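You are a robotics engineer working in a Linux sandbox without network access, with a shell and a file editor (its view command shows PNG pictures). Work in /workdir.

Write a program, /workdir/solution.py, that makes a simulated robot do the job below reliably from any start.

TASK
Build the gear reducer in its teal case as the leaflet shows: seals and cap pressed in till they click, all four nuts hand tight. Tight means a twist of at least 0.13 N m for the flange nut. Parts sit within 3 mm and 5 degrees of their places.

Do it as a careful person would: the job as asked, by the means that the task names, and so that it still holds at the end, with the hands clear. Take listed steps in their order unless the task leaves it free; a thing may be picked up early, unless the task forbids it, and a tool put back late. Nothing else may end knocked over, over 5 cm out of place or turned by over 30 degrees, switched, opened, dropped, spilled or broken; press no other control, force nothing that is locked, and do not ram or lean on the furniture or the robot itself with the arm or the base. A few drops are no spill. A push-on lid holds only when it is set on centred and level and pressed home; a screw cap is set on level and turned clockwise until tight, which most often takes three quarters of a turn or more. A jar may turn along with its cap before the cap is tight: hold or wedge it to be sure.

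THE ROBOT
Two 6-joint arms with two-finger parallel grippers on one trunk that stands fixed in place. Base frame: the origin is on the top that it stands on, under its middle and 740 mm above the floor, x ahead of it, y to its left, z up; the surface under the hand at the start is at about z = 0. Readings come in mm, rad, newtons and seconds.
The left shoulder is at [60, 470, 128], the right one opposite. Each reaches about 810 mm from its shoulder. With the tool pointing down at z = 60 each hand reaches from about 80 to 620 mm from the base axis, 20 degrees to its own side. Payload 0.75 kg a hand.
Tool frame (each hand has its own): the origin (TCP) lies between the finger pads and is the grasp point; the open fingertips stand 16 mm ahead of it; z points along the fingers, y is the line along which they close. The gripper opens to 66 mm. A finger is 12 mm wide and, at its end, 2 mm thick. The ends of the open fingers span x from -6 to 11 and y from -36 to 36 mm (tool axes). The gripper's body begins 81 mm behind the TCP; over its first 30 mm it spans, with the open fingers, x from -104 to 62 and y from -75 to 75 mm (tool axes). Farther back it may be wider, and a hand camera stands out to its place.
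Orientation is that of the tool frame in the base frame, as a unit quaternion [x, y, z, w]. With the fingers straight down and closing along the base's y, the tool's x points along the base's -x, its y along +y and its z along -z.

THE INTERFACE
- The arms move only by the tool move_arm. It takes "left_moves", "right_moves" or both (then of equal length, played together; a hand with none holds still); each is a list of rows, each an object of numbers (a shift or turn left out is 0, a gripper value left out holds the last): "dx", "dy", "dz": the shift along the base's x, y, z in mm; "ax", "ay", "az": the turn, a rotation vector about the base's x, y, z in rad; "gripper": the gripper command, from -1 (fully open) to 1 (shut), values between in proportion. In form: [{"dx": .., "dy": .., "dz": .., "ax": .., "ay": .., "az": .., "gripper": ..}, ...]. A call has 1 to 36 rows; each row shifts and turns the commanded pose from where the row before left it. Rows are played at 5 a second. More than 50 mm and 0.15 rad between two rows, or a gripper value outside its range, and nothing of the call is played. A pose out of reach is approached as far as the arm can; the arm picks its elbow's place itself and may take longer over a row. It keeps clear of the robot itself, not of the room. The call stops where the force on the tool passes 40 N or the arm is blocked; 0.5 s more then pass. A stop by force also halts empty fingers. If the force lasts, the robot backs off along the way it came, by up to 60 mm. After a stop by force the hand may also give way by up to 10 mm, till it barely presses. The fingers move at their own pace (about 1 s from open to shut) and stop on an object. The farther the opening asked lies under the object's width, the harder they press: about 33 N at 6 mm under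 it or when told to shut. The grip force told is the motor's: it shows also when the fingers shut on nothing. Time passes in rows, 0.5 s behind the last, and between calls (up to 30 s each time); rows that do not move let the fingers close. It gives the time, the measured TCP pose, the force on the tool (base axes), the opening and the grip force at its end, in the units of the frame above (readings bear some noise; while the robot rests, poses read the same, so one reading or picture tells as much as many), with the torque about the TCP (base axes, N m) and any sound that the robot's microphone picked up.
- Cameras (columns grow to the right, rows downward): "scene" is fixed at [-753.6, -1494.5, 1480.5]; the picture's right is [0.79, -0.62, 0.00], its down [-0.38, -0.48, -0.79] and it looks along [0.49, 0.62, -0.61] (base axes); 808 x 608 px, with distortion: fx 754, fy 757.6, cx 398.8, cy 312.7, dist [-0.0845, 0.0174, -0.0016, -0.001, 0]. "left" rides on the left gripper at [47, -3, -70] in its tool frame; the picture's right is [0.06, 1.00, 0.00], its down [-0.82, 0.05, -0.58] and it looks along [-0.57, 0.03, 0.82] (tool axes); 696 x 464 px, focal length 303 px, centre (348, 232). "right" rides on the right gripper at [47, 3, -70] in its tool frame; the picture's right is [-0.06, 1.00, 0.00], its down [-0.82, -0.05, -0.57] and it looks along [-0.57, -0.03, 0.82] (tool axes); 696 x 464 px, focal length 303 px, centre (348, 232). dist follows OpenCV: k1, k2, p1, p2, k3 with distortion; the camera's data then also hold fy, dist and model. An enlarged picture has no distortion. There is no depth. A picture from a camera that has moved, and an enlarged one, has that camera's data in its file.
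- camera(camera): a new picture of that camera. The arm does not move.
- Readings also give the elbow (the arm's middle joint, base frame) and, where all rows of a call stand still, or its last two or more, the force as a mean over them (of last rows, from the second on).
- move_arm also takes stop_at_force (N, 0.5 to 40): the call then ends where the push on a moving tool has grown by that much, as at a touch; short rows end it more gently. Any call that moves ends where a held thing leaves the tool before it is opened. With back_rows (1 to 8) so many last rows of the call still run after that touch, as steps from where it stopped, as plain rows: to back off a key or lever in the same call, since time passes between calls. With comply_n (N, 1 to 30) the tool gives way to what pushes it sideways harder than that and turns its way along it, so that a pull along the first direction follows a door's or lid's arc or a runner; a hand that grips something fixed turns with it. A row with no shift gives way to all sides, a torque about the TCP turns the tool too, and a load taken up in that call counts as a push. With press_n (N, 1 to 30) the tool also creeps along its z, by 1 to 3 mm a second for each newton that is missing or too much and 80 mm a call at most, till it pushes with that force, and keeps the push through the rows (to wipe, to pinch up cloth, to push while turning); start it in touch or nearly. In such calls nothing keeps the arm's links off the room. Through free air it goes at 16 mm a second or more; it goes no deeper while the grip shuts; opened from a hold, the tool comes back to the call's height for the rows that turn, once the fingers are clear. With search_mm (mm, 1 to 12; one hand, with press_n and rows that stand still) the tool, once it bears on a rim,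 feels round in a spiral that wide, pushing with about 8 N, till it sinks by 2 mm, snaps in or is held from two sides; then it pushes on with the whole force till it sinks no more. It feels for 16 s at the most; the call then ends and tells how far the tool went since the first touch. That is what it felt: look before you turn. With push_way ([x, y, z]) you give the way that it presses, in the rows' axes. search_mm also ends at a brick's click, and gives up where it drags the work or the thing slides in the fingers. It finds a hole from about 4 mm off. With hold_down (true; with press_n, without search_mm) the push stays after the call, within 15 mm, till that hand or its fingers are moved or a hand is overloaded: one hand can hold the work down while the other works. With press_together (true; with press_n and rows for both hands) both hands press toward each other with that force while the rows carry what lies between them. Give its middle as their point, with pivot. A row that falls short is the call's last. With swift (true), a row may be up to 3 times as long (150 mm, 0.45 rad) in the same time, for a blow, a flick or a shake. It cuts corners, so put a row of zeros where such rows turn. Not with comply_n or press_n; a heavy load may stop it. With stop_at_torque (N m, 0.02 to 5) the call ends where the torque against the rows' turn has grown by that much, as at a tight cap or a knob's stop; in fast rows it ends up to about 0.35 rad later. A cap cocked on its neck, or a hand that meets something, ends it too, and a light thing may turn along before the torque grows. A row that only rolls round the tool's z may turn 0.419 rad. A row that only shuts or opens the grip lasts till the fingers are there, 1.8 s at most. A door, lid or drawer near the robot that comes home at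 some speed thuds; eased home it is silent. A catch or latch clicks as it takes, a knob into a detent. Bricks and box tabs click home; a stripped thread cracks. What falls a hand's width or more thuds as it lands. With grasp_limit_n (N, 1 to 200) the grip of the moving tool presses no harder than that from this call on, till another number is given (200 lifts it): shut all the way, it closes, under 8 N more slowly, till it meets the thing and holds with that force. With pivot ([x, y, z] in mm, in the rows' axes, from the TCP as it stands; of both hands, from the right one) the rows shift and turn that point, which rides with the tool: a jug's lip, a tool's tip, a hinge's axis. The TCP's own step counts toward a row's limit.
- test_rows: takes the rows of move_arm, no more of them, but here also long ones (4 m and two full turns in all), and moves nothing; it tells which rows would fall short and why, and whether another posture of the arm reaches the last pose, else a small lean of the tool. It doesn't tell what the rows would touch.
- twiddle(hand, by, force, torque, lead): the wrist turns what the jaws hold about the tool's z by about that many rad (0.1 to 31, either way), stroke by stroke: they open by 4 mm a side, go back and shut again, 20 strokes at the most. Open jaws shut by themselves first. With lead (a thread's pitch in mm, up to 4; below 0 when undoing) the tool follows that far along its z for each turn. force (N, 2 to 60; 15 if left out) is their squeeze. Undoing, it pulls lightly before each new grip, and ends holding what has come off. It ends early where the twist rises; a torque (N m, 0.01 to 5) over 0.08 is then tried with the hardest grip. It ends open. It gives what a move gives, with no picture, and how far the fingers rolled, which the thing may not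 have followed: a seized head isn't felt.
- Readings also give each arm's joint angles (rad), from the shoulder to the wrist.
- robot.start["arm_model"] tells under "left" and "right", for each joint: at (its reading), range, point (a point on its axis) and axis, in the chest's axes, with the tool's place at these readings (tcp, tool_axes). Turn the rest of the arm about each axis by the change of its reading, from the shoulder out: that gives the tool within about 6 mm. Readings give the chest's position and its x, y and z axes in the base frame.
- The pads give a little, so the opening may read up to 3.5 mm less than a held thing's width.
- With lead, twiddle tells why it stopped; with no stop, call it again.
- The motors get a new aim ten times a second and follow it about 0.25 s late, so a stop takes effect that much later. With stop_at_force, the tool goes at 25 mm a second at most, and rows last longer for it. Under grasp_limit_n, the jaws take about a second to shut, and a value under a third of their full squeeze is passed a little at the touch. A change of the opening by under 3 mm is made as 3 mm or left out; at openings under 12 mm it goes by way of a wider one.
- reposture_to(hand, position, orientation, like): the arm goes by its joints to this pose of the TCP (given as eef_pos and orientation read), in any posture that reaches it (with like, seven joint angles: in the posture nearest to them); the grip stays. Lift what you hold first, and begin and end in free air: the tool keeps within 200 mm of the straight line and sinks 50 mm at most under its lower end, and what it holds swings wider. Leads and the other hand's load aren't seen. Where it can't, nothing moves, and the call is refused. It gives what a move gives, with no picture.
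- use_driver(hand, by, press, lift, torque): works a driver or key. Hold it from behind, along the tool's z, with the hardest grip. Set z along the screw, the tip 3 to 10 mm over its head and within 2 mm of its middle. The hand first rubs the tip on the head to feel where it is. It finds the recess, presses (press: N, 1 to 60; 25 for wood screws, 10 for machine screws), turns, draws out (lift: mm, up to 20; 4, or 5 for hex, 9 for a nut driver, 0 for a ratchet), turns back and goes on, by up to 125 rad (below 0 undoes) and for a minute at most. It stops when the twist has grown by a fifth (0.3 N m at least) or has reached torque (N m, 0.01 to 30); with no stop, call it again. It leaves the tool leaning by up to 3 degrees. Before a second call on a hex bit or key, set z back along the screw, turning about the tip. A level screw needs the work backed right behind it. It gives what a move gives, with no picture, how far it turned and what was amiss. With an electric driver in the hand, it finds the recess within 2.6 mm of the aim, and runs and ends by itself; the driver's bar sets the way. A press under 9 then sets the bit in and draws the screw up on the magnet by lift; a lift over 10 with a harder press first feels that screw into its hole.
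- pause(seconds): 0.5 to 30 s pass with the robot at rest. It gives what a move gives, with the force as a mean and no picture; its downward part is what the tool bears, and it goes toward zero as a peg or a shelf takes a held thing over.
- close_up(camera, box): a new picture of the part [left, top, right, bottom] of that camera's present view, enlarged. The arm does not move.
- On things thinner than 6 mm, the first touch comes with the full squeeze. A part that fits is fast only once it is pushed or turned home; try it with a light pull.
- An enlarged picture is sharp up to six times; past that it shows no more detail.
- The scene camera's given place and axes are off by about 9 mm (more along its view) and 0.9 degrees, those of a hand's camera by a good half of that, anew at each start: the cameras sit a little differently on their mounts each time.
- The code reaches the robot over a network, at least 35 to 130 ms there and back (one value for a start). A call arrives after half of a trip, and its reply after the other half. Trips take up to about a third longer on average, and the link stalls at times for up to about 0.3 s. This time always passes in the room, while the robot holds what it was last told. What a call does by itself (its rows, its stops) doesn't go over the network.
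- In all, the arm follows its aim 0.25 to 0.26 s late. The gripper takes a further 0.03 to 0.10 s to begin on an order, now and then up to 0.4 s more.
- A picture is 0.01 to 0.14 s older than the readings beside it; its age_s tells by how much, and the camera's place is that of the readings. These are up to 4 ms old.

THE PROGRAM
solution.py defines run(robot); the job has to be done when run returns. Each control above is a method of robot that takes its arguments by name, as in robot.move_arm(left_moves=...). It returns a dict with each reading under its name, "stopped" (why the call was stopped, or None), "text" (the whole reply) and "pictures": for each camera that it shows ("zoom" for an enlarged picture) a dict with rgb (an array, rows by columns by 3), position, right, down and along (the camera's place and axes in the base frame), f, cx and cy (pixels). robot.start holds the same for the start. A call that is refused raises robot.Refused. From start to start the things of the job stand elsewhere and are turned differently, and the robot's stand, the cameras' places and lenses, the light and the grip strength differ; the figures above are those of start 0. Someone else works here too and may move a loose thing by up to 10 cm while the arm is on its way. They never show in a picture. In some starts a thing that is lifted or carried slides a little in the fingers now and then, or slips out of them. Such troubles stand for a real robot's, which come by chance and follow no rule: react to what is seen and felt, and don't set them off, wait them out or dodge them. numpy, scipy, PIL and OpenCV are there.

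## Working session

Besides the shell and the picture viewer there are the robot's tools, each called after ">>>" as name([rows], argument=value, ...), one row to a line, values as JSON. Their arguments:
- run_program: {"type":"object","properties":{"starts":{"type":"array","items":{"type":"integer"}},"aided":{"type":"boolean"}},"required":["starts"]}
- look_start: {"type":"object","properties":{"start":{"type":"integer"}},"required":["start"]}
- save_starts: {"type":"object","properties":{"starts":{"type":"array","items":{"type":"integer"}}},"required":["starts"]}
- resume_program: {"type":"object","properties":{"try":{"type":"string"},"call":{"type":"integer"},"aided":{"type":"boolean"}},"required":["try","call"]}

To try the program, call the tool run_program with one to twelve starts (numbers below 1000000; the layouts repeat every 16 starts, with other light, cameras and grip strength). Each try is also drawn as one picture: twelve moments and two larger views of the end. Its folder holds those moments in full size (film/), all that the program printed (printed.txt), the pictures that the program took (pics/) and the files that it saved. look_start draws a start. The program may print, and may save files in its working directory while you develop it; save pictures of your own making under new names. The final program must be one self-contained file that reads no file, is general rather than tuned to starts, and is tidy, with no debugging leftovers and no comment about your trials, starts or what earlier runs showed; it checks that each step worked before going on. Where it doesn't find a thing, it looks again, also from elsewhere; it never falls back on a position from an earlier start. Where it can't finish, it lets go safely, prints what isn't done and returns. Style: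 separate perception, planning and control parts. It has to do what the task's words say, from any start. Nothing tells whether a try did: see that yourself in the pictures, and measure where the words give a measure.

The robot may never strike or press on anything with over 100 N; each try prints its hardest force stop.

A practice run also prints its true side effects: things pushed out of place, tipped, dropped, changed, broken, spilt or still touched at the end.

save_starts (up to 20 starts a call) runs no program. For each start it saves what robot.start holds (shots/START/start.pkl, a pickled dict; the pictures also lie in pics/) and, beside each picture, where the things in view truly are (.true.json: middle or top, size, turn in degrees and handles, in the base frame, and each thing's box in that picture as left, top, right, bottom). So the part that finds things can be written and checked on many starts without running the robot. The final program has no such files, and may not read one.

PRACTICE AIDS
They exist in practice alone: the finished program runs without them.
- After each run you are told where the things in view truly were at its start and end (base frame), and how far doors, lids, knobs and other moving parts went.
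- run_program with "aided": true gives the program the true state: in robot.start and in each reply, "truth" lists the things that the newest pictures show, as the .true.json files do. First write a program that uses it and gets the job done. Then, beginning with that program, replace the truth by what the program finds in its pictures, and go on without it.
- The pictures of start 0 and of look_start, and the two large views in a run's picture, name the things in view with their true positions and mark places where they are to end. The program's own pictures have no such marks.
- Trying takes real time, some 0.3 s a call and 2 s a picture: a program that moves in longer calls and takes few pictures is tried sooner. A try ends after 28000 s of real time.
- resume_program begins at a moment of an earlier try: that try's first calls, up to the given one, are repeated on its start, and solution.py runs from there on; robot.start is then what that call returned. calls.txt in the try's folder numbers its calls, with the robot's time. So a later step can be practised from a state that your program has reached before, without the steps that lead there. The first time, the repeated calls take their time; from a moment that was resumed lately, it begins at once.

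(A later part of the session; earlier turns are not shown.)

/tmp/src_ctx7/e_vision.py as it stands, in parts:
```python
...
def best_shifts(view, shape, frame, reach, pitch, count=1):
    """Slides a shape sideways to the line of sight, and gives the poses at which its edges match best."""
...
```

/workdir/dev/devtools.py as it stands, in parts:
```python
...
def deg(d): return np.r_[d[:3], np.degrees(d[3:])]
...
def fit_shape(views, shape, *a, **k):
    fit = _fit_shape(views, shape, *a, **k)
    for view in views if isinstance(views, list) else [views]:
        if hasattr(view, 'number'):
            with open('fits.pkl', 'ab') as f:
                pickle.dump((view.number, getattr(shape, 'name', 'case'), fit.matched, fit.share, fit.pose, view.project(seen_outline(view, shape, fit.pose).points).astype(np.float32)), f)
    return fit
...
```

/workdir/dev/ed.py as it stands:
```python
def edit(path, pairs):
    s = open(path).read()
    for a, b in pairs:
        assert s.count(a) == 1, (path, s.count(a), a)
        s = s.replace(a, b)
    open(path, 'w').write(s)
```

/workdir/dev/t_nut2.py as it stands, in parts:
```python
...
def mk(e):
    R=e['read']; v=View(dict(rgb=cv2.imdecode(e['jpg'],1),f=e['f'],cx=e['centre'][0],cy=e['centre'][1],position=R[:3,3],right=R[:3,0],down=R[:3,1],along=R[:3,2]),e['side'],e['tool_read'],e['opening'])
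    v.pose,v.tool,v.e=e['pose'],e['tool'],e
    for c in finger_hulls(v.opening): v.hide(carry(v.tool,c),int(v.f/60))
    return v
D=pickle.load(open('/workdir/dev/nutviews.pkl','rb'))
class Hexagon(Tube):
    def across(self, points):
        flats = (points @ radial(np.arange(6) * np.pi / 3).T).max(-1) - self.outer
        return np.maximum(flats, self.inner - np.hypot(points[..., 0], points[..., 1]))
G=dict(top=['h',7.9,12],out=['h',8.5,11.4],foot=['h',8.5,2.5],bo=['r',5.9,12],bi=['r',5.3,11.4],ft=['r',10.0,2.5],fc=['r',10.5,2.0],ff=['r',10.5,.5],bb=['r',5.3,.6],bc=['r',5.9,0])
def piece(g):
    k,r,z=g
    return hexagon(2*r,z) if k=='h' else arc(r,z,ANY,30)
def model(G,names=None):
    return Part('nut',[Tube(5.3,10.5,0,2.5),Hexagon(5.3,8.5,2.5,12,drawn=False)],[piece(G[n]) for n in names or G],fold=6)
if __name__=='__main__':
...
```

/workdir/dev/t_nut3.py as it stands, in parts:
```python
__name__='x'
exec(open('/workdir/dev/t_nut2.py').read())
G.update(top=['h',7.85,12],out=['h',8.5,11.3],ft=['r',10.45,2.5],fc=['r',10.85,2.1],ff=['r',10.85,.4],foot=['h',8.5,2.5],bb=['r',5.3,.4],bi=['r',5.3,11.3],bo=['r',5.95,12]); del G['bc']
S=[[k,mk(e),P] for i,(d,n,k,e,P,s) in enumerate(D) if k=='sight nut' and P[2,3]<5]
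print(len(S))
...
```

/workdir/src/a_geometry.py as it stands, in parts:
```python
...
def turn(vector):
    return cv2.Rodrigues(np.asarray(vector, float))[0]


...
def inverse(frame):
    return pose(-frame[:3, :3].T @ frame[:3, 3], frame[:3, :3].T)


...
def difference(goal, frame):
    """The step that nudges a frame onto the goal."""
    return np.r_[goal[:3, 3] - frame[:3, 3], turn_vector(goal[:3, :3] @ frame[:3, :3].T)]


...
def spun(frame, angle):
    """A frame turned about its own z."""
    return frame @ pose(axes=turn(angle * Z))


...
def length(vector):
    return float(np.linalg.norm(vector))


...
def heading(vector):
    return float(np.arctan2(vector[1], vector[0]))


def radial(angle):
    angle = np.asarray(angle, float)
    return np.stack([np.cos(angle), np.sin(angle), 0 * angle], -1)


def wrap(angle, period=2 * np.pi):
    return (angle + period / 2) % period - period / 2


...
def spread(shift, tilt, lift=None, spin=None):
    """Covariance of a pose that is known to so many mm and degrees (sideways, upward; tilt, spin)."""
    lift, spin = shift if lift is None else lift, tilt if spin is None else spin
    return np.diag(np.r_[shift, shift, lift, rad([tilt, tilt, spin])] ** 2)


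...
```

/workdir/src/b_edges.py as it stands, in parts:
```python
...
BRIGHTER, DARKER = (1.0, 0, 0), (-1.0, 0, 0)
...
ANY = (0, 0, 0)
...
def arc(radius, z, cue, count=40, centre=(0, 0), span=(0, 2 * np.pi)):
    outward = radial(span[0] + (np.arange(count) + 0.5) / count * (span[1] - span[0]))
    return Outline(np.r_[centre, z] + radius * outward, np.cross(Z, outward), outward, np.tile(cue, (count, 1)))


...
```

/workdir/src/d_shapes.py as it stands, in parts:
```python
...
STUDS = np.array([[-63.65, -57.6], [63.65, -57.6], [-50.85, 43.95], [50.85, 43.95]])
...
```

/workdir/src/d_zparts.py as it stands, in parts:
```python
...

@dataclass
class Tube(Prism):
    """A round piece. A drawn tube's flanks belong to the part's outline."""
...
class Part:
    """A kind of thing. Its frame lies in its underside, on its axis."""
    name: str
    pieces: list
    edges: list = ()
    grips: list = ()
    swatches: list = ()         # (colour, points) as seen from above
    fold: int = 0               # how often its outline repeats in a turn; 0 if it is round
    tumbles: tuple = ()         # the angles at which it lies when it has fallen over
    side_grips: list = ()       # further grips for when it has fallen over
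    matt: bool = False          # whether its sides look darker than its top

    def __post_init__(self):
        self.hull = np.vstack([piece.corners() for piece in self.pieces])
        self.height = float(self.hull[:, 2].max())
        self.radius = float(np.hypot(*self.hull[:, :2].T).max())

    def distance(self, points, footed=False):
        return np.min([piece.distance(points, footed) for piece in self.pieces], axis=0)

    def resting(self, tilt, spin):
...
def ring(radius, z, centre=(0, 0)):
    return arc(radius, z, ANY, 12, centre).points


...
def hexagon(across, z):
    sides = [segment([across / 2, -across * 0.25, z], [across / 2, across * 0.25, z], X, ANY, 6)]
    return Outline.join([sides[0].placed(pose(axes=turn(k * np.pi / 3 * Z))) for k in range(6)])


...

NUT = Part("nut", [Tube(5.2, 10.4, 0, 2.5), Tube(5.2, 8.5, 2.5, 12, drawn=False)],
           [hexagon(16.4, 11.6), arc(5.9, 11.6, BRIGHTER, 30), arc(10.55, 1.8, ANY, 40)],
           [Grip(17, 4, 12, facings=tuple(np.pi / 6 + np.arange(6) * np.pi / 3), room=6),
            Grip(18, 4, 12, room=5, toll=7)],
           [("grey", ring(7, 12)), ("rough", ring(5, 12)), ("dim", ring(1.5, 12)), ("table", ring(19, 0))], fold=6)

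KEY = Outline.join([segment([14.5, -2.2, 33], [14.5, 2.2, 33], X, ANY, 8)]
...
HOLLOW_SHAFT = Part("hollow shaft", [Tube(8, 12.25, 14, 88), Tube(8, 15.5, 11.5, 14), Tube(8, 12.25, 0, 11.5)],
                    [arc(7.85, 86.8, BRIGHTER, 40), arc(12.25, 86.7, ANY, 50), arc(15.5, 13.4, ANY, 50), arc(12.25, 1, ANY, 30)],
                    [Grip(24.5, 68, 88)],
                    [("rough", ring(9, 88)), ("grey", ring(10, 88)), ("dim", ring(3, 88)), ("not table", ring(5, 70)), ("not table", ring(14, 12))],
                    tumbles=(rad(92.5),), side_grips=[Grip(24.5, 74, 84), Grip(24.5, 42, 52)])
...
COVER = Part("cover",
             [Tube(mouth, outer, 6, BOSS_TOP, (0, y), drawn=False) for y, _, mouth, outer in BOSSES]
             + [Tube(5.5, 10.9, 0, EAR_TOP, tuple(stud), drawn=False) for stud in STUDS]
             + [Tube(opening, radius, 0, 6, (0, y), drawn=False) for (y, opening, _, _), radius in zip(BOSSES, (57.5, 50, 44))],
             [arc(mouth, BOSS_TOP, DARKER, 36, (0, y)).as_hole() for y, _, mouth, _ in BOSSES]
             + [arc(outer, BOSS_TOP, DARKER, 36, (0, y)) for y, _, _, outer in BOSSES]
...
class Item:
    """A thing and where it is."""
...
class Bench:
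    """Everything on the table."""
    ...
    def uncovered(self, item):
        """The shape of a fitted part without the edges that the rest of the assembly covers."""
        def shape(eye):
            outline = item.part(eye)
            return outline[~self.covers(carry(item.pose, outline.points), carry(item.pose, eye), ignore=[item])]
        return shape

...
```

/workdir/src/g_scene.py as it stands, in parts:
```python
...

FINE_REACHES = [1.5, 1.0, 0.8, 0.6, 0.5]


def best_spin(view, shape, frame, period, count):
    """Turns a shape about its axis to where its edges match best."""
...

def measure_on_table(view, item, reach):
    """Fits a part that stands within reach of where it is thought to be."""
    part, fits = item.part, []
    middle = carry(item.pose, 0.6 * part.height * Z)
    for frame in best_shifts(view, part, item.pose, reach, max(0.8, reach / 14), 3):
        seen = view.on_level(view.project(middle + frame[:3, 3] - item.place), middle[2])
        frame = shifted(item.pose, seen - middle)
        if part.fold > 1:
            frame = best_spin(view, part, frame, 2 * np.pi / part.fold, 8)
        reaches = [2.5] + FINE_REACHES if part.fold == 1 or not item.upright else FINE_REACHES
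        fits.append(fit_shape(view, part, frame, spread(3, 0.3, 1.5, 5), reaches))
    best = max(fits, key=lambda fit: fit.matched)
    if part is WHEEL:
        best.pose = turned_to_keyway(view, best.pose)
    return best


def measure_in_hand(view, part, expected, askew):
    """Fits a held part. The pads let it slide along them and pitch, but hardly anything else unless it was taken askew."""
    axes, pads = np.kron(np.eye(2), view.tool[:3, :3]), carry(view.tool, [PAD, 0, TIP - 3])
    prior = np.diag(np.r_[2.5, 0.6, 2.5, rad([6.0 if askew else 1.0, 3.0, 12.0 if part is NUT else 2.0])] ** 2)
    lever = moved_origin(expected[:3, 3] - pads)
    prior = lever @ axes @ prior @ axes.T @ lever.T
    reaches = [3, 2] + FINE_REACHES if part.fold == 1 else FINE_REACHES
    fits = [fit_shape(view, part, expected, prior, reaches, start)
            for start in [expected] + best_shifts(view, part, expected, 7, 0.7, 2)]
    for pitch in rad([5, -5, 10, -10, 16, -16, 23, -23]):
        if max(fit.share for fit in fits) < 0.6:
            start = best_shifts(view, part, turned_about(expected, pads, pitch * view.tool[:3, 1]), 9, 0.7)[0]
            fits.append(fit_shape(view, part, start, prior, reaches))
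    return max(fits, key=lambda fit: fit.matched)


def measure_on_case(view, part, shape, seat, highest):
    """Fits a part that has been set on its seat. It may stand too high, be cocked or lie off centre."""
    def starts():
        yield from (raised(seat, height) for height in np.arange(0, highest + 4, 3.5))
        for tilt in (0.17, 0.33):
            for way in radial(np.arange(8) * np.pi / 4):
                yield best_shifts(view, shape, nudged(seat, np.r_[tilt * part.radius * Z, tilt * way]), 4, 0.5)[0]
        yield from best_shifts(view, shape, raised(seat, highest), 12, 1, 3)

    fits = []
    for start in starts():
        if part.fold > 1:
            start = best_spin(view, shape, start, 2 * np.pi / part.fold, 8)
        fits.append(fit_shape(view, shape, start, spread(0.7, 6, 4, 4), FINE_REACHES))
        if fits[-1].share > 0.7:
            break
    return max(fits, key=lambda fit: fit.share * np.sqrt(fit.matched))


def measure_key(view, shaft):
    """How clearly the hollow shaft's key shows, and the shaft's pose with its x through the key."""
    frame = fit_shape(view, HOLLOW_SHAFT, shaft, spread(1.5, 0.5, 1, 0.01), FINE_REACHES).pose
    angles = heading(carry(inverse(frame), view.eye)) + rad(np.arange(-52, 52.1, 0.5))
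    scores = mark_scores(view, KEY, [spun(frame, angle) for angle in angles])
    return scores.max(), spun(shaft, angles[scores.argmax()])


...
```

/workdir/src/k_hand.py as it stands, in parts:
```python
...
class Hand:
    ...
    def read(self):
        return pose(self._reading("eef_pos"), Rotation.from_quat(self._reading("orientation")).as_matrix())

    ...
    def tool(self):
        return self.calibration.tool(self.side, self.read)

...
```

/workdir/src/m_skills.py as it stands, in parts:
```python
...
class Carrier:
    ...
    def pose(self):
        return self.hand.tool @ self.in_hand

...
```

View /workdir/pics/a.png

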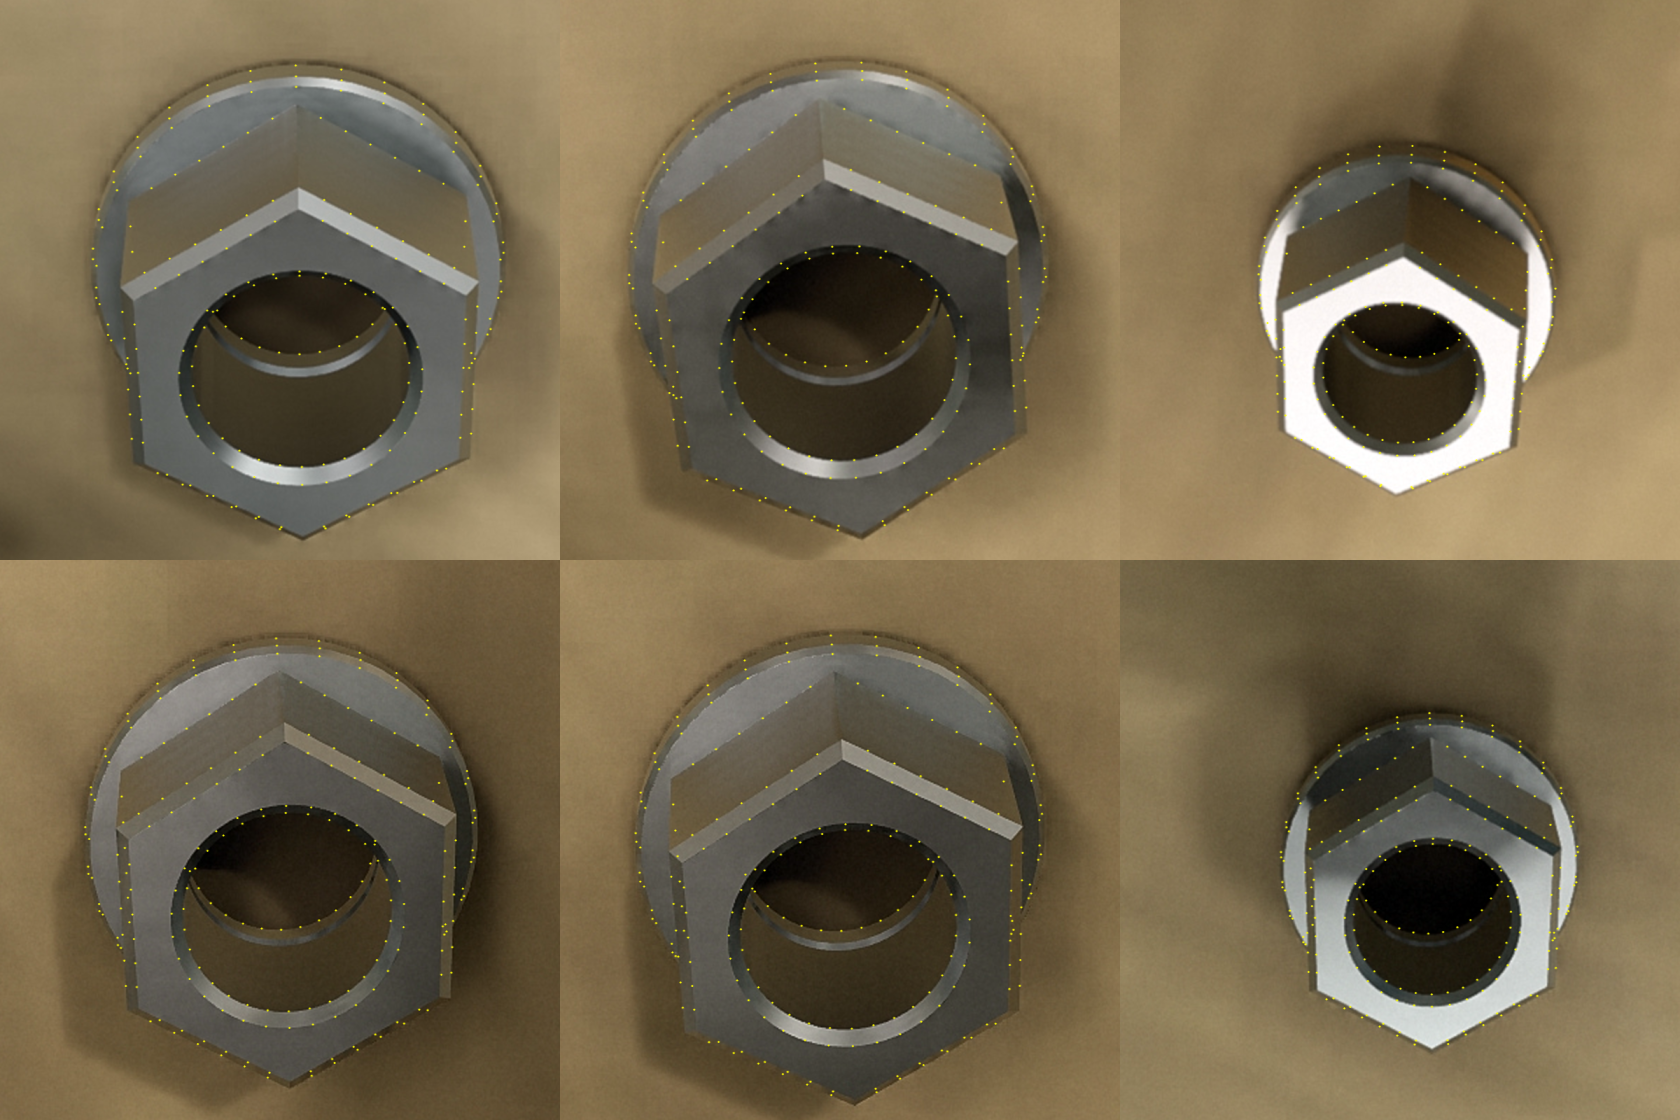

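```bash
cd /workdir; python - <<'E'
exec(open('/workdir/dev/ed.py').read())
edit('src/d_zparts.py',[
('''@dataclass
class Block(Prism):''','''class Hexagon(Tube):
    """A piece with six flats, one of them across the x axis."""

    def across(self, points):
        flats = (points @ radial(np.arange(6) * np.pi / 3).T).max(-1)
        return np.maximum(flats - self.outer, self.inner - np.hypot(points[..., 0], points[..., 1]))


@dataclass
class Block(Prism):'''),
('''NUT = Part("nut", [Tube(5.2, 10.4, 0, 2.5), Tube(5.2, 8.5, 2.5, 12, drawn=False)],
           [hexagon(16.4, 11.6), arc(5.9, 11.6, BRIGHTER, 30), arc(10.55, 1.8, ANY, 40)],''',
'''NUT = Part("nut", [Tube(5.3, 10.6, 0, 2.3), Hexagon(5.3, 8.5, 2.3, 12, drawn=False)],
           [hexagon(15.8, 12), hexagon(17, 11.25), hexagon(17, 2.6)]
           + [arc(radius, z, ANY, 30) for radius, z in ((5.93, 12), (5.32, 11.3), (5.32, 0.3), (10.5, 2.1), (10.8, 0.3))],'''),
('''("table", ring(19, 0))], fold=6)''','''("table", ring(19, 0))],
           fold=6, reaches=(0.7, 0.5, 0.35, 0.3, 0.3))'''),
('''    matt: bool = False          # whether its sides look darker than its top
''','''    matt: bool = False          # whether its sides look darker than its top
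    reaches: tuple = (1.5, 1.0, 0.8, 0.6, 0.5)      # how far its edges are looked for, round by round
'''),
])
s=open('src/g_scene.py').read()
s=s.replace('''FINE_REACHES = [1.5, 1.0, 0.8, 0.6, 0.5]

''','')
s=s.replace('[2.5] + FINE_REACHES if part.fold == 1 or not item.upright else FINE_REACHES','(2.5, *part.reaches) if part.fold == 1 or not item.upright else part.reaches')
s=s.replace('[3, 2] + FINE_REACHES if part.fold == 1 else FINE_REACHES','(3, 2, *part.reaches) if part.fold == 1 else part.reaches')
s=s.replace('spread(0.7, 6, 4, 4), FINE_REACHES','spread(0.7, 6, 4, 4), part.reaches').replace('spread(1.5, 0.5, 1, 0.01), FINE_REACHES','spread(1.5, 0.5, 1, 0.01), HOLLOW_SHAFT.reaches')
open('src/g_scene.py','w').write(s)
E
cat > dev/t_nut4.py <<'E'
__name__='x'
exec(open('/workdir/dev/t_nut2.py').read().replace('class Hexagon','class _H'))
rng=np.random.default_rng(0)
mode=sys.argv[1]
if mode=='table':
  R=[]
  for d,n,k,e,P,s in D:
    if k=='sight nut' and P[2,3]<5:
        v=mk(e); r=[]
        for t in range(3):
            Q=pose(P[:3,3]*(1,1,0)+np.r_[rng.normal(0,1.2,2),0],turn((heading(P[:3,0])+rng.uniform(-.5,.5))*Z))
            f=measure_on_table(v,Item(NUT,Q),(3,3,9)[t]); r.append(np.r_[f.share,f.pose[:3,3]-P[:3,3]*(1,1,0),np.degrees(wrap(heading(f.pose[:3,0])-heading(P[:3,0]),np.pi/3))])
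        r=np.array(r); R.append(r)
        if r[:,0].min()<.75: print(d,n,round(s,2),r[:,0],r[:,3],r[:,4])
  R=np.array(R); print('share',np.percentile(R[:,:,0],[5,25,50]),'spread',np.percentile(np.ptp(R,axis=1),[50,90],axis=0))
if mode=='hand':
  last=None
  for d,n,k,e,P,s in D:
    if k!='in hand': last=None; continue
    if not d.endswith(sys.argv[2]): continue
    v=mk(e); ex=P if last is None else v.tool@last
    t=time.time(); f=measure_in_hand(v,NUT,ex,False); new=inverse(v.tool)@f.pose
    print(d[-2:],n,'%.2f %.2f'%(s,f.share),f.matched,'foot',new[:3,3],'axis',np.degrees(new[:2,2]),'old',(inverse(v.tool)@P)[:3,3],'%.1fs'%(time.time()-t),'' if last is not None else '*'); last=new
E
python dev/t_nut4.py table; python dev/t_nut4.py hand 22; python dev/t_nut4.py hand 18
```

```text
043_start16 292 0.54 [0.86 0.62 0.85] [0.37 0.43 0.37] [ -3.47 -12.56  -3.34]
043_start16 393 0.62 [0.81 0.83 0.5 ] [-1.21 -1.22  0.25] [ -0.18  -0.79 -22.86]
043_start16 394 0.71 [0.82 0.73 0.83] [-0.84  0.3  -0.84] [-0.18 -3.85 -0.37]
043_start16 395 0.59 [0.94 0.62 0.94] [-0.95 -1.11 -0.95] [ 13.57 -26.09  13.44]
043_start16 510 0.23 [0.34 0.35 0.43] [ 0.1  -0.14  0.62] [ -0.85 -10.99  24.08]
043_start19 421 0.81 [0.68 0.93 0.93] [-0.17 -0.19 -0.18] [-10.73  -2.82  -2.88]
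043_start19 435 0.6 [0.95 0.94 0.57] [0.7  0.69 0.79] [ -0.16   0.01 -17.65]
043_start19 480 0.0 [0. 0. 0.] [0. 0. 0.] [10.27 24.67 12.66]
043_start22 284 0.42 [0.39 0.87 0.87] [-0.29  1.88  1.89] [ -1.79 -24.16 -24.02]
043_start22 313 0.55 [0.83 0.88 0.43] [1.75 1.76 0.56] [-4.42 -7.57  4.8 ]
043_start22 396 0.74 [0.88 0.47 0.88] [-0.49 -0.12 -0.48] [ -3.82 -24.94  -3.78]
043_start22 397 0.8 [0.75 0.95 0.95] [-0.5  -0.47 -0.46] [-12.62  -4.62  -4.38]
043_start29 275 0.65 [0.61 0.86 0.87] [-0.01 -0.24 -0.23] [12.65  0.89  1.06]
share [0.5  0.87 0.9 ] spread [[ 0.01  0.    0.    0.01  0.33]
 [ 0.27  0.27  0.04  0.26 15.05]]
22 314 0.59 0.90 121 foot [ 2.97 -0.06 18.88] axis [-0.49 -0.46] old [ 3.45 -0.12 18.26] 0.1s *
22 315 0.70 0.95 124 foot [ 3.13 -0.16 18.34] axis [-0.63 -0.61] old [ 4.84 -0.22 16.38] 0.1s 
22 317 0.59 0.92 120 foot [ 2.96 -0.06 18.66] axis [-0.62 -0.67] old [ 5.   -0.25 16.01] 0.0s 
22 319 0.62 0.84 110 foot [ 2.4  -0.13 19.5 ] axis [-3.08 -0.82] old [ 6.02 -0.46 14.94] 0.1s 
22 320 0.74 0.98 127 foot [ 3.61 -0.3  18.35] axis [-5.99 -0.6 ] old [ 6.06 -0.5  14.94] 0.1s 
22 321 0.71 0.99 129 foot [ 4.24  0.01 17.58] axis [-9.28 -0.38] old [ 6.51 -0.19 14.1 ] 0.0s 
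22 322 0.69 0.96 122 foot [ 4.19 -0.22 17.66] axis [-9.47 -0.41] old [ 6.46 -0.39 14.09] 0.0s 
22 323 0.70 0.99 130 foot [ 4.14  0.03 17.79] axis [-9.47 -0.29] old [ 6.43 -0.14 14.25] 0.0s 
22 324 0.70 0.98 126 foot [ 4.29 -0.18 17.84] axis [-9.62 -0.2 ] old [ 6.55 -0.3  14.29] 0.1s 
22 325 0.70 0.99 126 foot [ 4.52 -0.27 17.69] axis [-9.48 -0.17] old [ 5.67 -0.33 15.93] 0.1s 
22 326 0.71 0.98 126 foot [ 4.15 -0.05 17.74] axis [-9.58 -0.17] old [ 5.27 -0.09 16.11] 0.1s 
22 327 0.70 0.99 128 foot [ 4.3  0.1 17.7] axis [-9.57 -0.22] old [ 5.43  0.05 16.08] 0.1s 
22 328 0.70 0.98 126 foot [ 4.34  0.17 17.68] axis [-9.6  -0.23] old [ 5.5   0.11 16.02] 0.1s 
22 329 0.71 0.97 124 foot [ 4.56 -0.2  17.53] axis [-9.71 -0.23] old [ 5.69 -0.25 15.91] 0.0s 
22 331 0.69 0.96 124 foot [ 4.37 -0.41 17.74] axis [-9.75 -0.24] old [ 5.51 -0.46 16.08] 0.1s 
22 333 0.64 0.95 122 foot [ 4.68 -0.05 17.94] axis [-13.32  -0.28] old [ 5.18 -0.16 16.85] 0.0s 
22 371 0.62 0.97 130 foot [ 3.03 -0.05 21.08] axis [-4.06 -0.11] old [ 3.53 -0.11 20.32] 0.1s *
22 372 0.60 0.93 128 foot [ 3.04 -0.13 21.26] axis [-4.13 -0.07] old [ 3.54 -0.16 20.43] 0.1s 
22 374 0.71 0.96 129 foot [ 3.02  0.04 21.04] axis [-4.11 -0.01] old [ 4.15 -0.01 20.11] 0.1s 
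22 376 0.73 0.93 127 foot [ 3.11  0.02 21.15] axis [-4.18  0.02] old [ 4.24 -0.01 20.22] 0.0s 
22 377 0.61 0.95 128 foot [ 3.82  0.09 21.03] axis [-8.92  0.21] old [ 4.83  0.07 19.73] 0.1s 
22 385 0.77 0.96 128 foot [ 2.72  0.49 18.84] axis [-0.16  0.19] old [ 2.59  0.42 19.2 ] 0.1s *
22 386 0.83 0.92 121 foot [ 2.79  0.52 18.78] axis [-0.38  0.31] old [ 2.62  0.53 19.21] 0.1s 
22 388 0.81 0.94 125 foot [ 2.74  0.04 18.75] axis [-0.31  0.31] old [ 2.61  0.1  19.13] 0.1s 
22 390 0.69 0.93 127 foot [ 2.75  0.35 19.25] axis [-2.59  0.44] old [ 2.56  0.32 19.07] 0.1s 
22 398 0.80 0.99 133 foot [ 2.62  0.32 20.09] axis [-3.33  0.06] old [ 2.51  0.27 19.93] 0.0s *
22 399 0.76 0.95 129 foot [ 2.86  0.32 20.19] axis [-3.51 -0.11] old [ 2.81  0.3  20.4 ] 0.1s 
22 401 0.82 0.93 124 foot [ 2.78  0.37 19.81] axis [-3.44 -0.35] old [ 2.72  0.33 20.16] 0.1s 
22 403 0.84 0.97 132 foot [ 2.85  0.37 19.89] axis [-3.57 -0.41] old [ 2.81  0.31 20.14] 0.1s 
18 283 0.54 0.95 127 foot [ 0.44 -0.08 18.25] axis [0.07 0.07] old [ 0.92 -0.09 17.69] 0.1s *
18 284 0.55 0.94 126 foot [ 0.62 -0.18 17.96] axis [-0.2  -0.04] old [ 1.18 -0.21 16.85] 0.1s 
18 286 0.57 0.98 130 foot [ 0.75 -0.1  17.64] axis [-0.22 -0.12] old [ 1.33 -0.14 16.51] 0.1s 
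18 288 0.58 0.97 130 foot [ 0.51 -0.17 17.9 ] axis [-0.03 -0.2 ] old [ 2.34 -0.36 17.86] 0.0s 
18 289 0.68 0.95 126 foot [ 0.75 -0.33 17.86] axis [-3.96 -0.34] old [ 2.21 -0.41 16.38] 0.1s 
18 297 0.62 0.94 133 foot [ 2.97  0.03 21.38] axis [-4.3  -0.11] old [ 3.7   0.02 20.19] 0.0s *
18 298 0.66 0.95 135 foot [ 3.35 -0.06 21.87] axis [-4.33 -0.03] old [ 4.52  0.06 19.96] 0.1s 
18 300 0.64 0.95 131 foot [ 3.25 -0.28 21.54] axis [-4.36  0.03] old [ 4.27 -0.24 20.44] 0.1s 
18 302 0.61 0.96 134 foot [ 3.99 -0.07 21.45] axis [-7.36 -0.03] old [ 4.54 -0.06 20.54] 0.1s 
18 320 0.62 0.98 135 foot [ 3.81 -0.3  20.1 ] axis [0.45 0.39] old [ 3.61 -0.17 20.64] 0.1s *
18 321 0.80 0.96 133 foot [ 4.66 -0.08 19.79] axis [0.3  0.45] old [ 4.53 -0.08 20.09] 0.0s 
18 323 0.76 0.95 134 foot [ 4.38 -0.36 20.12] axis [0.3  0.45] old [ 4.33 -0.34 20.28] 0.1s 
18 325 0.71 0.94 130 foot [ 5.26 -0.38 20.25] axis [-3.24  0.34] old [ 5.11 -0.38 19.91] 0.1s 
18 334 0.75 0.96 132 foot [ 3.08 -0.11 21.21] axis [-3.47 -0.32] old [ 3.12 -0.14 21.13] 0.0s *
18 335 0.70 0.92 128 foot [ 2.81  0.17 21.41] axis [-3.52 -0.58] old [ 3.88  0.13 20.51] 0.1s 
18 336 0.66 0.94 131 foot [ 2.94  0.06 21.38] axis [-3.42 -0.73] old [ 4.19 -0.02 20.26] 0.1s 
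18 337 0.80 0.76 104 foot [ 2.96  0.06 20.38] axis [-3.23 -0.7 ] old [ 4.83  0.04 18.98] 0.1s 
18 340 0.71 0.99 132 foot [ 3.51 -0.22 19.41] axis [-8.  -0.1] old [ 3.45 -0.31 18.94] 0.0s *
18 341 0.77 0.98 128 foot [ 3.5  -0.26 19.58] axis [-8.21 -0.14] old [ 3.32 -0.32 19.29] 0.0s 
18 343 0.75 0.95 126 foot [ 3.47 -0.27 19.01] axis [-8.09 -0.22] old [ 3.29 -0.34 18.79] 0.0s 
18 345 0.74 0.95 126 foot [ 3.36 -0.36 19.52] axis [-7.29 -0.26] old [ 3.25 -0.44 19.22] 0.0s 
```

```bash
cd /workdir; python - <<'E'
exec(open('/workdir/dev/ed.py').read())
edit('src/g_scene.py',[
('''def measure_on_table(view, item, reach):''','''def fit_part(view, part, shape, guess, prior, reaches, start):
    """Fits a part. One with teeth or flats is turned to them first, and once more when its place is better known."""
    if part.fold < 2:
        return fit_shape(view, shape, guess, prior, reaches, start)
    fits = []
    for _ in range(2):
        start = best_spin(view, shape, start, 2 * np.pi / part.fold, 10)
        fits.append(fit_shape(view, shape, spun(guess, heading((inverse(guess) @ start)[:3, 0])), prior, reaches, start))
        start = fits[-1].pose
        if fits[-1].share > 0.8:
            break
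    return max(fits, key=lambda fit: fit.matched)


def measure_on_table(view, item, reach):'''),
('''        if part.fold > 1:
            frame = best_spin(view, part, frame, 2 * np.pi / part.fold, 8)
        reaches''','''        reaches'''),
('''fits.append(fit_shape(view, part, frame, spread(3, 0.3, 1.5, 5), reaches))''','''fits.append(fit_part(view, part, part, frame, spread(3, 0.3, 1.5, 5), reaches, frame))'''),
('''    for start in starts():
        if part.fold > 1:
            start = best_spin(view, shape, start, 2 * np.pi / part.fold, 8)
        fits.append(fit_shape(view, shape, start, spread(0.7, 6, 4, 4), part.reaches))
''','''    for guess in guesses():
        start = best_shifts(view, shape, guess, 1.5, 0.3)[0]
        fits.append(fit_part(view, part, shape, guess, spread(0.7, 6, 4, 4), part.reaches, start))
'''),
('    def starts():','    def guesses():'),
])
E
cat >> dev/t_nut4.py <<'E'
if mode=='insp':
  for d,n,k,e,P,s in D:
    if k!='INSPECT nut': continue
    v=mk(e); B=Bench(e['case'],[]); B.fitted=[Item(COVER,e['case']@pose([0,0,69.5]))]
    seats=[e['case']@pose([x,y,85.5]) for x,y in STUDS]; S=seats[int(e['tag'][-1])-1]; it=Item(NUT,S); B.fitted.append(it)
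    t=time.time(); f=measure_on_case(v,NUT,B.uncovered(it),S,17.5)
    tr=[(x['foot_top_z'][0],x['tilt']) for x in e['truth'] or [] if x['name']=='flange nut' and length(np.array(x['centre'][:2])-S[:2,3])<15]
    print(d[-2:],n,'%.2f %.2f'%(s,f.share),f.matched,deg(difference(f.pose,S))[:5].round(1),'old',deg(difference(P,S))[:3].round(1),tr,'%.1fs'%(time.time()-t))
E
python dev/t_nut4.py table; python dev/t_nut4.py insp
```

```text
043_start16 510 0.23 [0.37 0.37 0.43] [-0.04  0.05  0.62] [ 0.26 -0.67 24.08]
043_start19 480 0.0 [0. 0. 0.] [0. 0. 0.] [ 13.27  24.67 -15.84]
043_start22 284 0.42 [0.45 0.87 0.87] [0.01 1.88 1.87] [-10.47 -24.16 -24.45]
share [0.82 0.88 0.9 ] spread [[0.   0.   0.   0.01 0.24]
 [0.02 0.01 0.01 0.03 0.57]]
16 288 0.63 0.87 161 [-0.7 -0.4  8.1 -0.1  0.1] old [-0.6 -0.8  7.7] [] 0.1s
16 291 0.62 0.93 177 [-0.5 -0.4 -0.6 -0.  -0. ] old [-0.3 -0.1 -0.4] [] 0.1s
16 305 0.65 0.85 150 [ 0.4 -0.2  9.2 -0.3 -0.1] old [-1.6 -2.1 14.1] [] 0.3s
16 311 0.70 0.87 153 [ 0.4  0.1  9.3 -0.2 -0.1] old [-1.5 -1.8 14.1] [] 0.3s
16 315 0.67 0.85 150 [ 0.7 -0.   9.4 -0.3 -0.1] old [-1.3 -1.9 14.1] [] 0.3s
16 329 0.38 0.39 76 [-0.4 -1.3  1.9  8.2 -7.3] old [-0.  -1.   2.8] [] 3.9s
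16 331 0.43 0.41 83 [ 0.7 -1.6  0.8 11.7 -1.8] old [ 0.7 -1.4  1. ] [] 3.9s
16 333 0.40 0.45 95 [ -0.8  -0.5   1.9   4.1 -15.4] old [-0.3 -0.4  3. ] [] 4.0s
16 370 0.58 0.85 152 [ 0.3  0.   9.1 -0.  -0.1] old [-1.5 -1.8 13.5] [] 0.3s
16 376 0.58 0.82 145 [ 0.3 -0.1  8.8  0.   0. ] old [ 0.2 -0.5 10. ] [] 0.3s
16 379 0.78 0.90 158 [ 0.6 -0.1  0.2 -0.1  0. ] old [-1.  -1.   2.4] [] 0.1s
16 389 0.76 0.97 178 [-0.1 -0.2  8.  -0.4  0.1] old [-1.2  1.4 12.6] [(93.0, 0)] 0.2s
16 392 0.73 0.92 176 [ 0.3 -0.4 -0.7 -0.2 -0. ] old [0.1 0.1 0.1] [(84.0, 0)] 0.1s
16 404 0.71 0.93 164 [ 0.3  0.6  7.5  0.  -0.1] old [-0.1  1.4  8.2] [] 0.2s
18 291 0.71 0.90 166 [-0.5 -0.3  8.4 -0.  -0. ] old [-0.4 -0.7  7.9] [] 0.1s
18 294 0.89 0.94 180 [-0.8 -0.4 -0.3  0.1  0. ] old [-0.7 -0.7 -2.2] [] 0.1s
18 304 0.63 0.79 143 [ 0.1 -0.3  8.8 -0.  -0.1] old [-1.3 -2.  14.2] [] 0.3s
18 307 0.69 0.84 149 [ 0.2 -0.3 -0.5  0.1  0. ] old [-1.  -2.   2.9] [] 0.1s
18 314 0.72 0.82 146 [ 0.2 -0.3 -0.3  0.  -0.1] old [-0.8 -1.5  1.6] [] 0.1s
18 317 0.67 0.84 150 [ 0.4 -0.5 -0.6 -0.  -0.1] old [-0.5 -1.8  1.7] [] 0.1s
18 327 0.73 0.96 176 [-0.1 -0.3  8.1 -0.2 -0. ] old [-0.2  0.   8.4] [] 0.2s
18 330 0.73 0.92 180 [-0.1 -0.1 -0.8 -0.2 -0.1] old [-0.2  0.3 -0.6] [] 0.1s
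18 347 0.73 0.95 168 [ 0.2  0.4  7.6 -0.2 -0. ] old [-0.2  0.9  7.7] [] 0.2s
18 350 0.73 0.94 167 [ 0.1  0.4 -1.1 -0.1 -0.2] old [-0.5  2.3  1. ] [] 0.1s
19 430 0.65 0.73 131 [-0.  -0.1  6.5 -2.  -1.4] old [-0.3 -0.2  6.6] [(93.0, 0)] 0.1s
19 433 0.73 0.88 168 [-0.5 -0.1 -0.8 -0.2 -0.1] old [-0.4 -0.3 -1.3] [(84.0, 0)] 0.1s
19 443 0.59 0.87 154 [-0.1 -0.1  8.5 -0.3 -0. ] old [-2.  -2.1 13.5] [] 0.3s
19 449 0.71 0.85 152 [-0.  -0.   8.6 -0.  -0.1] old [-2.5 -2.4 13.6] [] 0.3s
19 461 0.69 0.89 157 [ 0.  -0.   8.6 -0.1 -0. ] old [1.1 0.3 2.9] [] 0.3s
19 464 0.71 0.88 152 [-0.1  0.1 -0.7 -0.2  0. ] old [-1.4 -1.4  1.6] [] 0.1s
19 476 0.76 0.94 170 [ 0.  -0.1  9.4 -0.3  0.2] old [ 0.1 -0.3  9.1] [] 0.2s
19 479 0.82 0.76 144 [ 0.1 -0.3  1.2 -0.7 -0.1] old [ 0.4 -0.6 -1.8] [] 0.1s
19 516 0.64 0.88 155 [ 0.5  0.3  9.  -0.3  0.1] old [ 0.1  0.8 10. ] [(93.0, 0)] 0.3s
19 519 0.70 0.89 153 [ 0.2  0.3  0.2 -0.3 -0.2] old [0.  1.  0.4] [(84.0, 0)] 0.1s
22 335 0.73 0.90 162 [-0.5  0.2  8.8 -0.   0.1] old [-0.4 -0.2  8.7] [] 0.2s
22 338 0.73 0.96 187 [-0.5  0.2 -0.5  0.1  0.1] old [-0.3 -0.1 -1.9] [] 0.1s
22 379 0.66 0.85 153 [ 0.1 -0.3  7.9 -0.2 -0.1] old [-0.3 -1.   9.3] [] 0.2s
22 382 0.66 0.90 163 [ 0.1 -0.3 -1.2 -0.1 -0. ] old [-0.3 -1.9  0.5] [] 0.1s
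22 392 0.79 0.94 174 [-0.2 -0.4  8.6 -0.2  0.1] old [-0.1 -0.4  9. ] [] 0.2s
22 395 0.79 0.95 184 [-0.1 -0.7 -0.2 -0.  -0.1] old [-0.  -0.4 -1.6] [] 0.1s
22 405 0.78 0.93 168 [ 0.2  0.8  8.  -0.2  0. ] old [-0.4  1.8  9.9] [] 0.2s
22 408 0.72 0.89 161 [ 0.2  0.6 -0.8 -0.1 -0.1] old [0.  0.9 0.4] [] 0.1s
29 270 0.71 0.91 169 [-0.7  0.2  8.1 -0.   0.1] old [-1.5 -1.2 11.6] [] 0.1s
29 273 0.71 0.92 179 [-0.7  0.2 -1.2  0.1  0. ] old [-0.6 -0.1 -1.6] [] 0.1s
29 285 0.57 0.76 137 [ 0.6 -0.7  7.7  0.  -0. ] old [-1.1 -2.6 13.8] [] 0.3s
29 288 0.67 0.91 164 [ 0.8 -0.5 -1.  -0.   0.1] old [ 0.8 -0.7 -0. ] [] 0.1s
29 300 0.68 0.94 171 [ 0.  -0.2  8.1 -0.2  0. ] old [ 1.7 -2.6  2.4] [] 0.2s
29 304 0.73 0.96 177 [-0.  -0.2  8.  -0.2  0.1] old [ 0.1 -0.4  7.7] [] 0.2s
29 307 0.72 0.94 179 [ 0.1 -0.2 -0.2 -0.1 -0.2] old [ 0.2 -0.4 -0.9] [] 0.1s
29 317 0.73 0.94 159 [ 0.7 -0.4  8.4 -0.1  0.1] old [-1.4 -3.3 12.8] [] 0.3s
29 329 0.72 0.93 168 [ 0.5  0.1  8.4 -0.2 -0. ] old [-0.1  0.8  9.2] [] 0.2s
29 332 0.74 0.85 152 [ 0.6  0.2 -0.7 -0.2 -0.1] old [ 0.3  0.9 -0.3] [] 0.1s
```

```bash
cd /workdir; python - <<'E'
import re,glob,collections,numpy as np
S=collections.defaultdict(list)
for f in glob.glob('runs/04[0-3]_start*/notes.txt'):
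    cur=None
    for l in open(f):
        m=re.search(r'PLAN ([a-z ]+) \[',l)
        if m: cur=m.group(1)
        m=re.search(r'(sight|INSPECT) ([a-z ]+) ([0-9.]+) ',l)
        if m: S[m.group(2),m.group(1)].append(float(m.group(3)))
        m=re.search(r'in hand ([0-9.]+) ',l)
        if m: S[cur,'hand'].append(float(m.group(1)))
for k in sorted(S): v=np.sort(S[k]); print(k,len(v),v[:7],np.median(v))
E
```

```text
('cap', 'INSPECT') 5 [0.71 0.74 0.78 0.88 0.9 ] 0.78
('cap', 'hand') 22 [0.81 0.85 0.86 0.87 0.89 0.9  0.91] 0.955
('cap', 'sight') 10 [0.85 0.91 0.92 0.92 0.92 0.93 0.93] 0.925
('cover', 'INSPECT') 6 [0.63 0.68 0.71 0.72 0.73 0.73] 0.715
('cover', 'hand') 54 [0.51 0.54 0.59 0.59 0.59 0.6  0.6 ] 0.69
('cover', 'sight') 12 [0.71 0.72 0.74 0.74 0.74 0.75 0.75] 0.75
('gasket', 'INSPECT') 6 [0.65 0.72 0.79 0.81 0.81 0.85] 0.8
('gasket', 'hand') 44 [0.56 0.57 0.57 0.57 0.57 0.58 0.58] 0.67
('gasket', 'sight') 12 [0.87 0.9  0.94 0.94 0.94 0.95 0.95] 0.95
('hollow shaft', 'INSPECT') 9 [0.89 0.9  0.9  0.91 0.92 0.92 0.92] 0.92
('hollow shaft', 'hand') 42 [0.65 0.67 0.69 0.7  0.75 0.76 0.76] 0.795
('hollow shaft', 'sight') 19 [0.65 0.68 0.68 0.71 0.73 0.74 0.74] 0.78
('input pinion', 'INSPECT') 6 [0.71 0.78 0.78 0.83 0.86 0.86] 0.8049999999999999
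('input pinion', 'hand') 41 [0.59 0.6  0.62 0.62 0.64 0.64 0.65] 0.71
('input pinion', 'sight') 17 [0.55 0.56 0.66 0.68 0.7  0.7  0.73] 0.77
('large bearing', 'INSPECT') 23 [0.66 0.66 0.68 0.69 0.7  0.7  0.71] 0.77
('large bearing', 'hand') 69 [0.59 0.6  0.63 0.64 0.64 0.68 0.7 ] 0.77
('large bearing', 'sight') 36 [0.   0.01 0.76 0.77 0.79 0.79 0.8 ] 0.83
('large seal', 'INSPECT') 5 [0.66 0.68 0.69 0.7  0.78] 0.69
('large seal', 'hand') 22 [0.51 0.59 0.62 0.63 0.63 0.64 0.65] 0.675
('large seal', 'sight') 10 [0.89 0.92 0.93 0.95 0.95 0.96 0.96] 0.955
('layshaft', 'INSPECT') 11 [0.24 0.28 0.36 0.58 0.59 0.6  0.62] 0.6
('layshaft', 'hand') 55 [0.58 0.59 0.59 0.6  0.61 0.61 0.62] 0.68
('layshaft', 'sight') 18 [0.6  0.62 0.64 0.65 0.66 0.67 0.69] 0.7
('nut', 'INSPECT') 52 [0.38 0.43 0.45 0.57 0.58 0.58 0.59] 0.71
('nut', 'hand') 129 [0.54 0.55 0.56 0.57 0.57 0.57 0.57] 0.71
('nut', 'sight') 89 [0.   0.23 0.42 0.45 0.46 0.47 0.47] 0.62
('sleeve', 'INSPECT') 8 [0.45 0.75 0.78 0.85 0.88 0.89 0.9 ] 0.865
('sleeve', 'hand') 38 [0.44 0.56 0.6  0.6  0.6  0.62 0.65] 0.81
('sleeve', 'sight') 30 [0.   0.35 0.36 0.37 0.38 0.39 0.4 ] 0.86
('small bearing', 'INSPECT') 42 [0.19 0.4  0.66 0.67 0.67 0.68 0.69] 0.75
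('small bearing', 'hand') 295 [0.56 0.57 0.59 0.59 0.6  0.6  0.67] 0.81
('small bearing', 'sight') 109 [0.   0.01 0.03 0.74 0.75 0.75 0.76] 0.83
('small seal', 'INSPECT') 5 [0.73 0.78 0.8  0.8  0.82] 0.8
('small seal', 'hand') 23 [0.54 0.6  0.61 0.62 0.67 0.7  0.7 ] 0.79
('small seal', 'sight') 10 [0.92 0.94 0.96 0.96 0.96 0.96 0.96] 0.96
('wheel', 'INSPECT') 16 [0.53 0.54 0.55 0.55 0.55 0.56 0.56] 0.565
('wheel', 'hand') 179 [0.45 0.46 0.46 0.47 0.48 0.49 0.49] 0.63
('wheel', 'sight') 44 [0.48 0.56 0.57 0.57 0.58 0.58 0.59] 0.68
```

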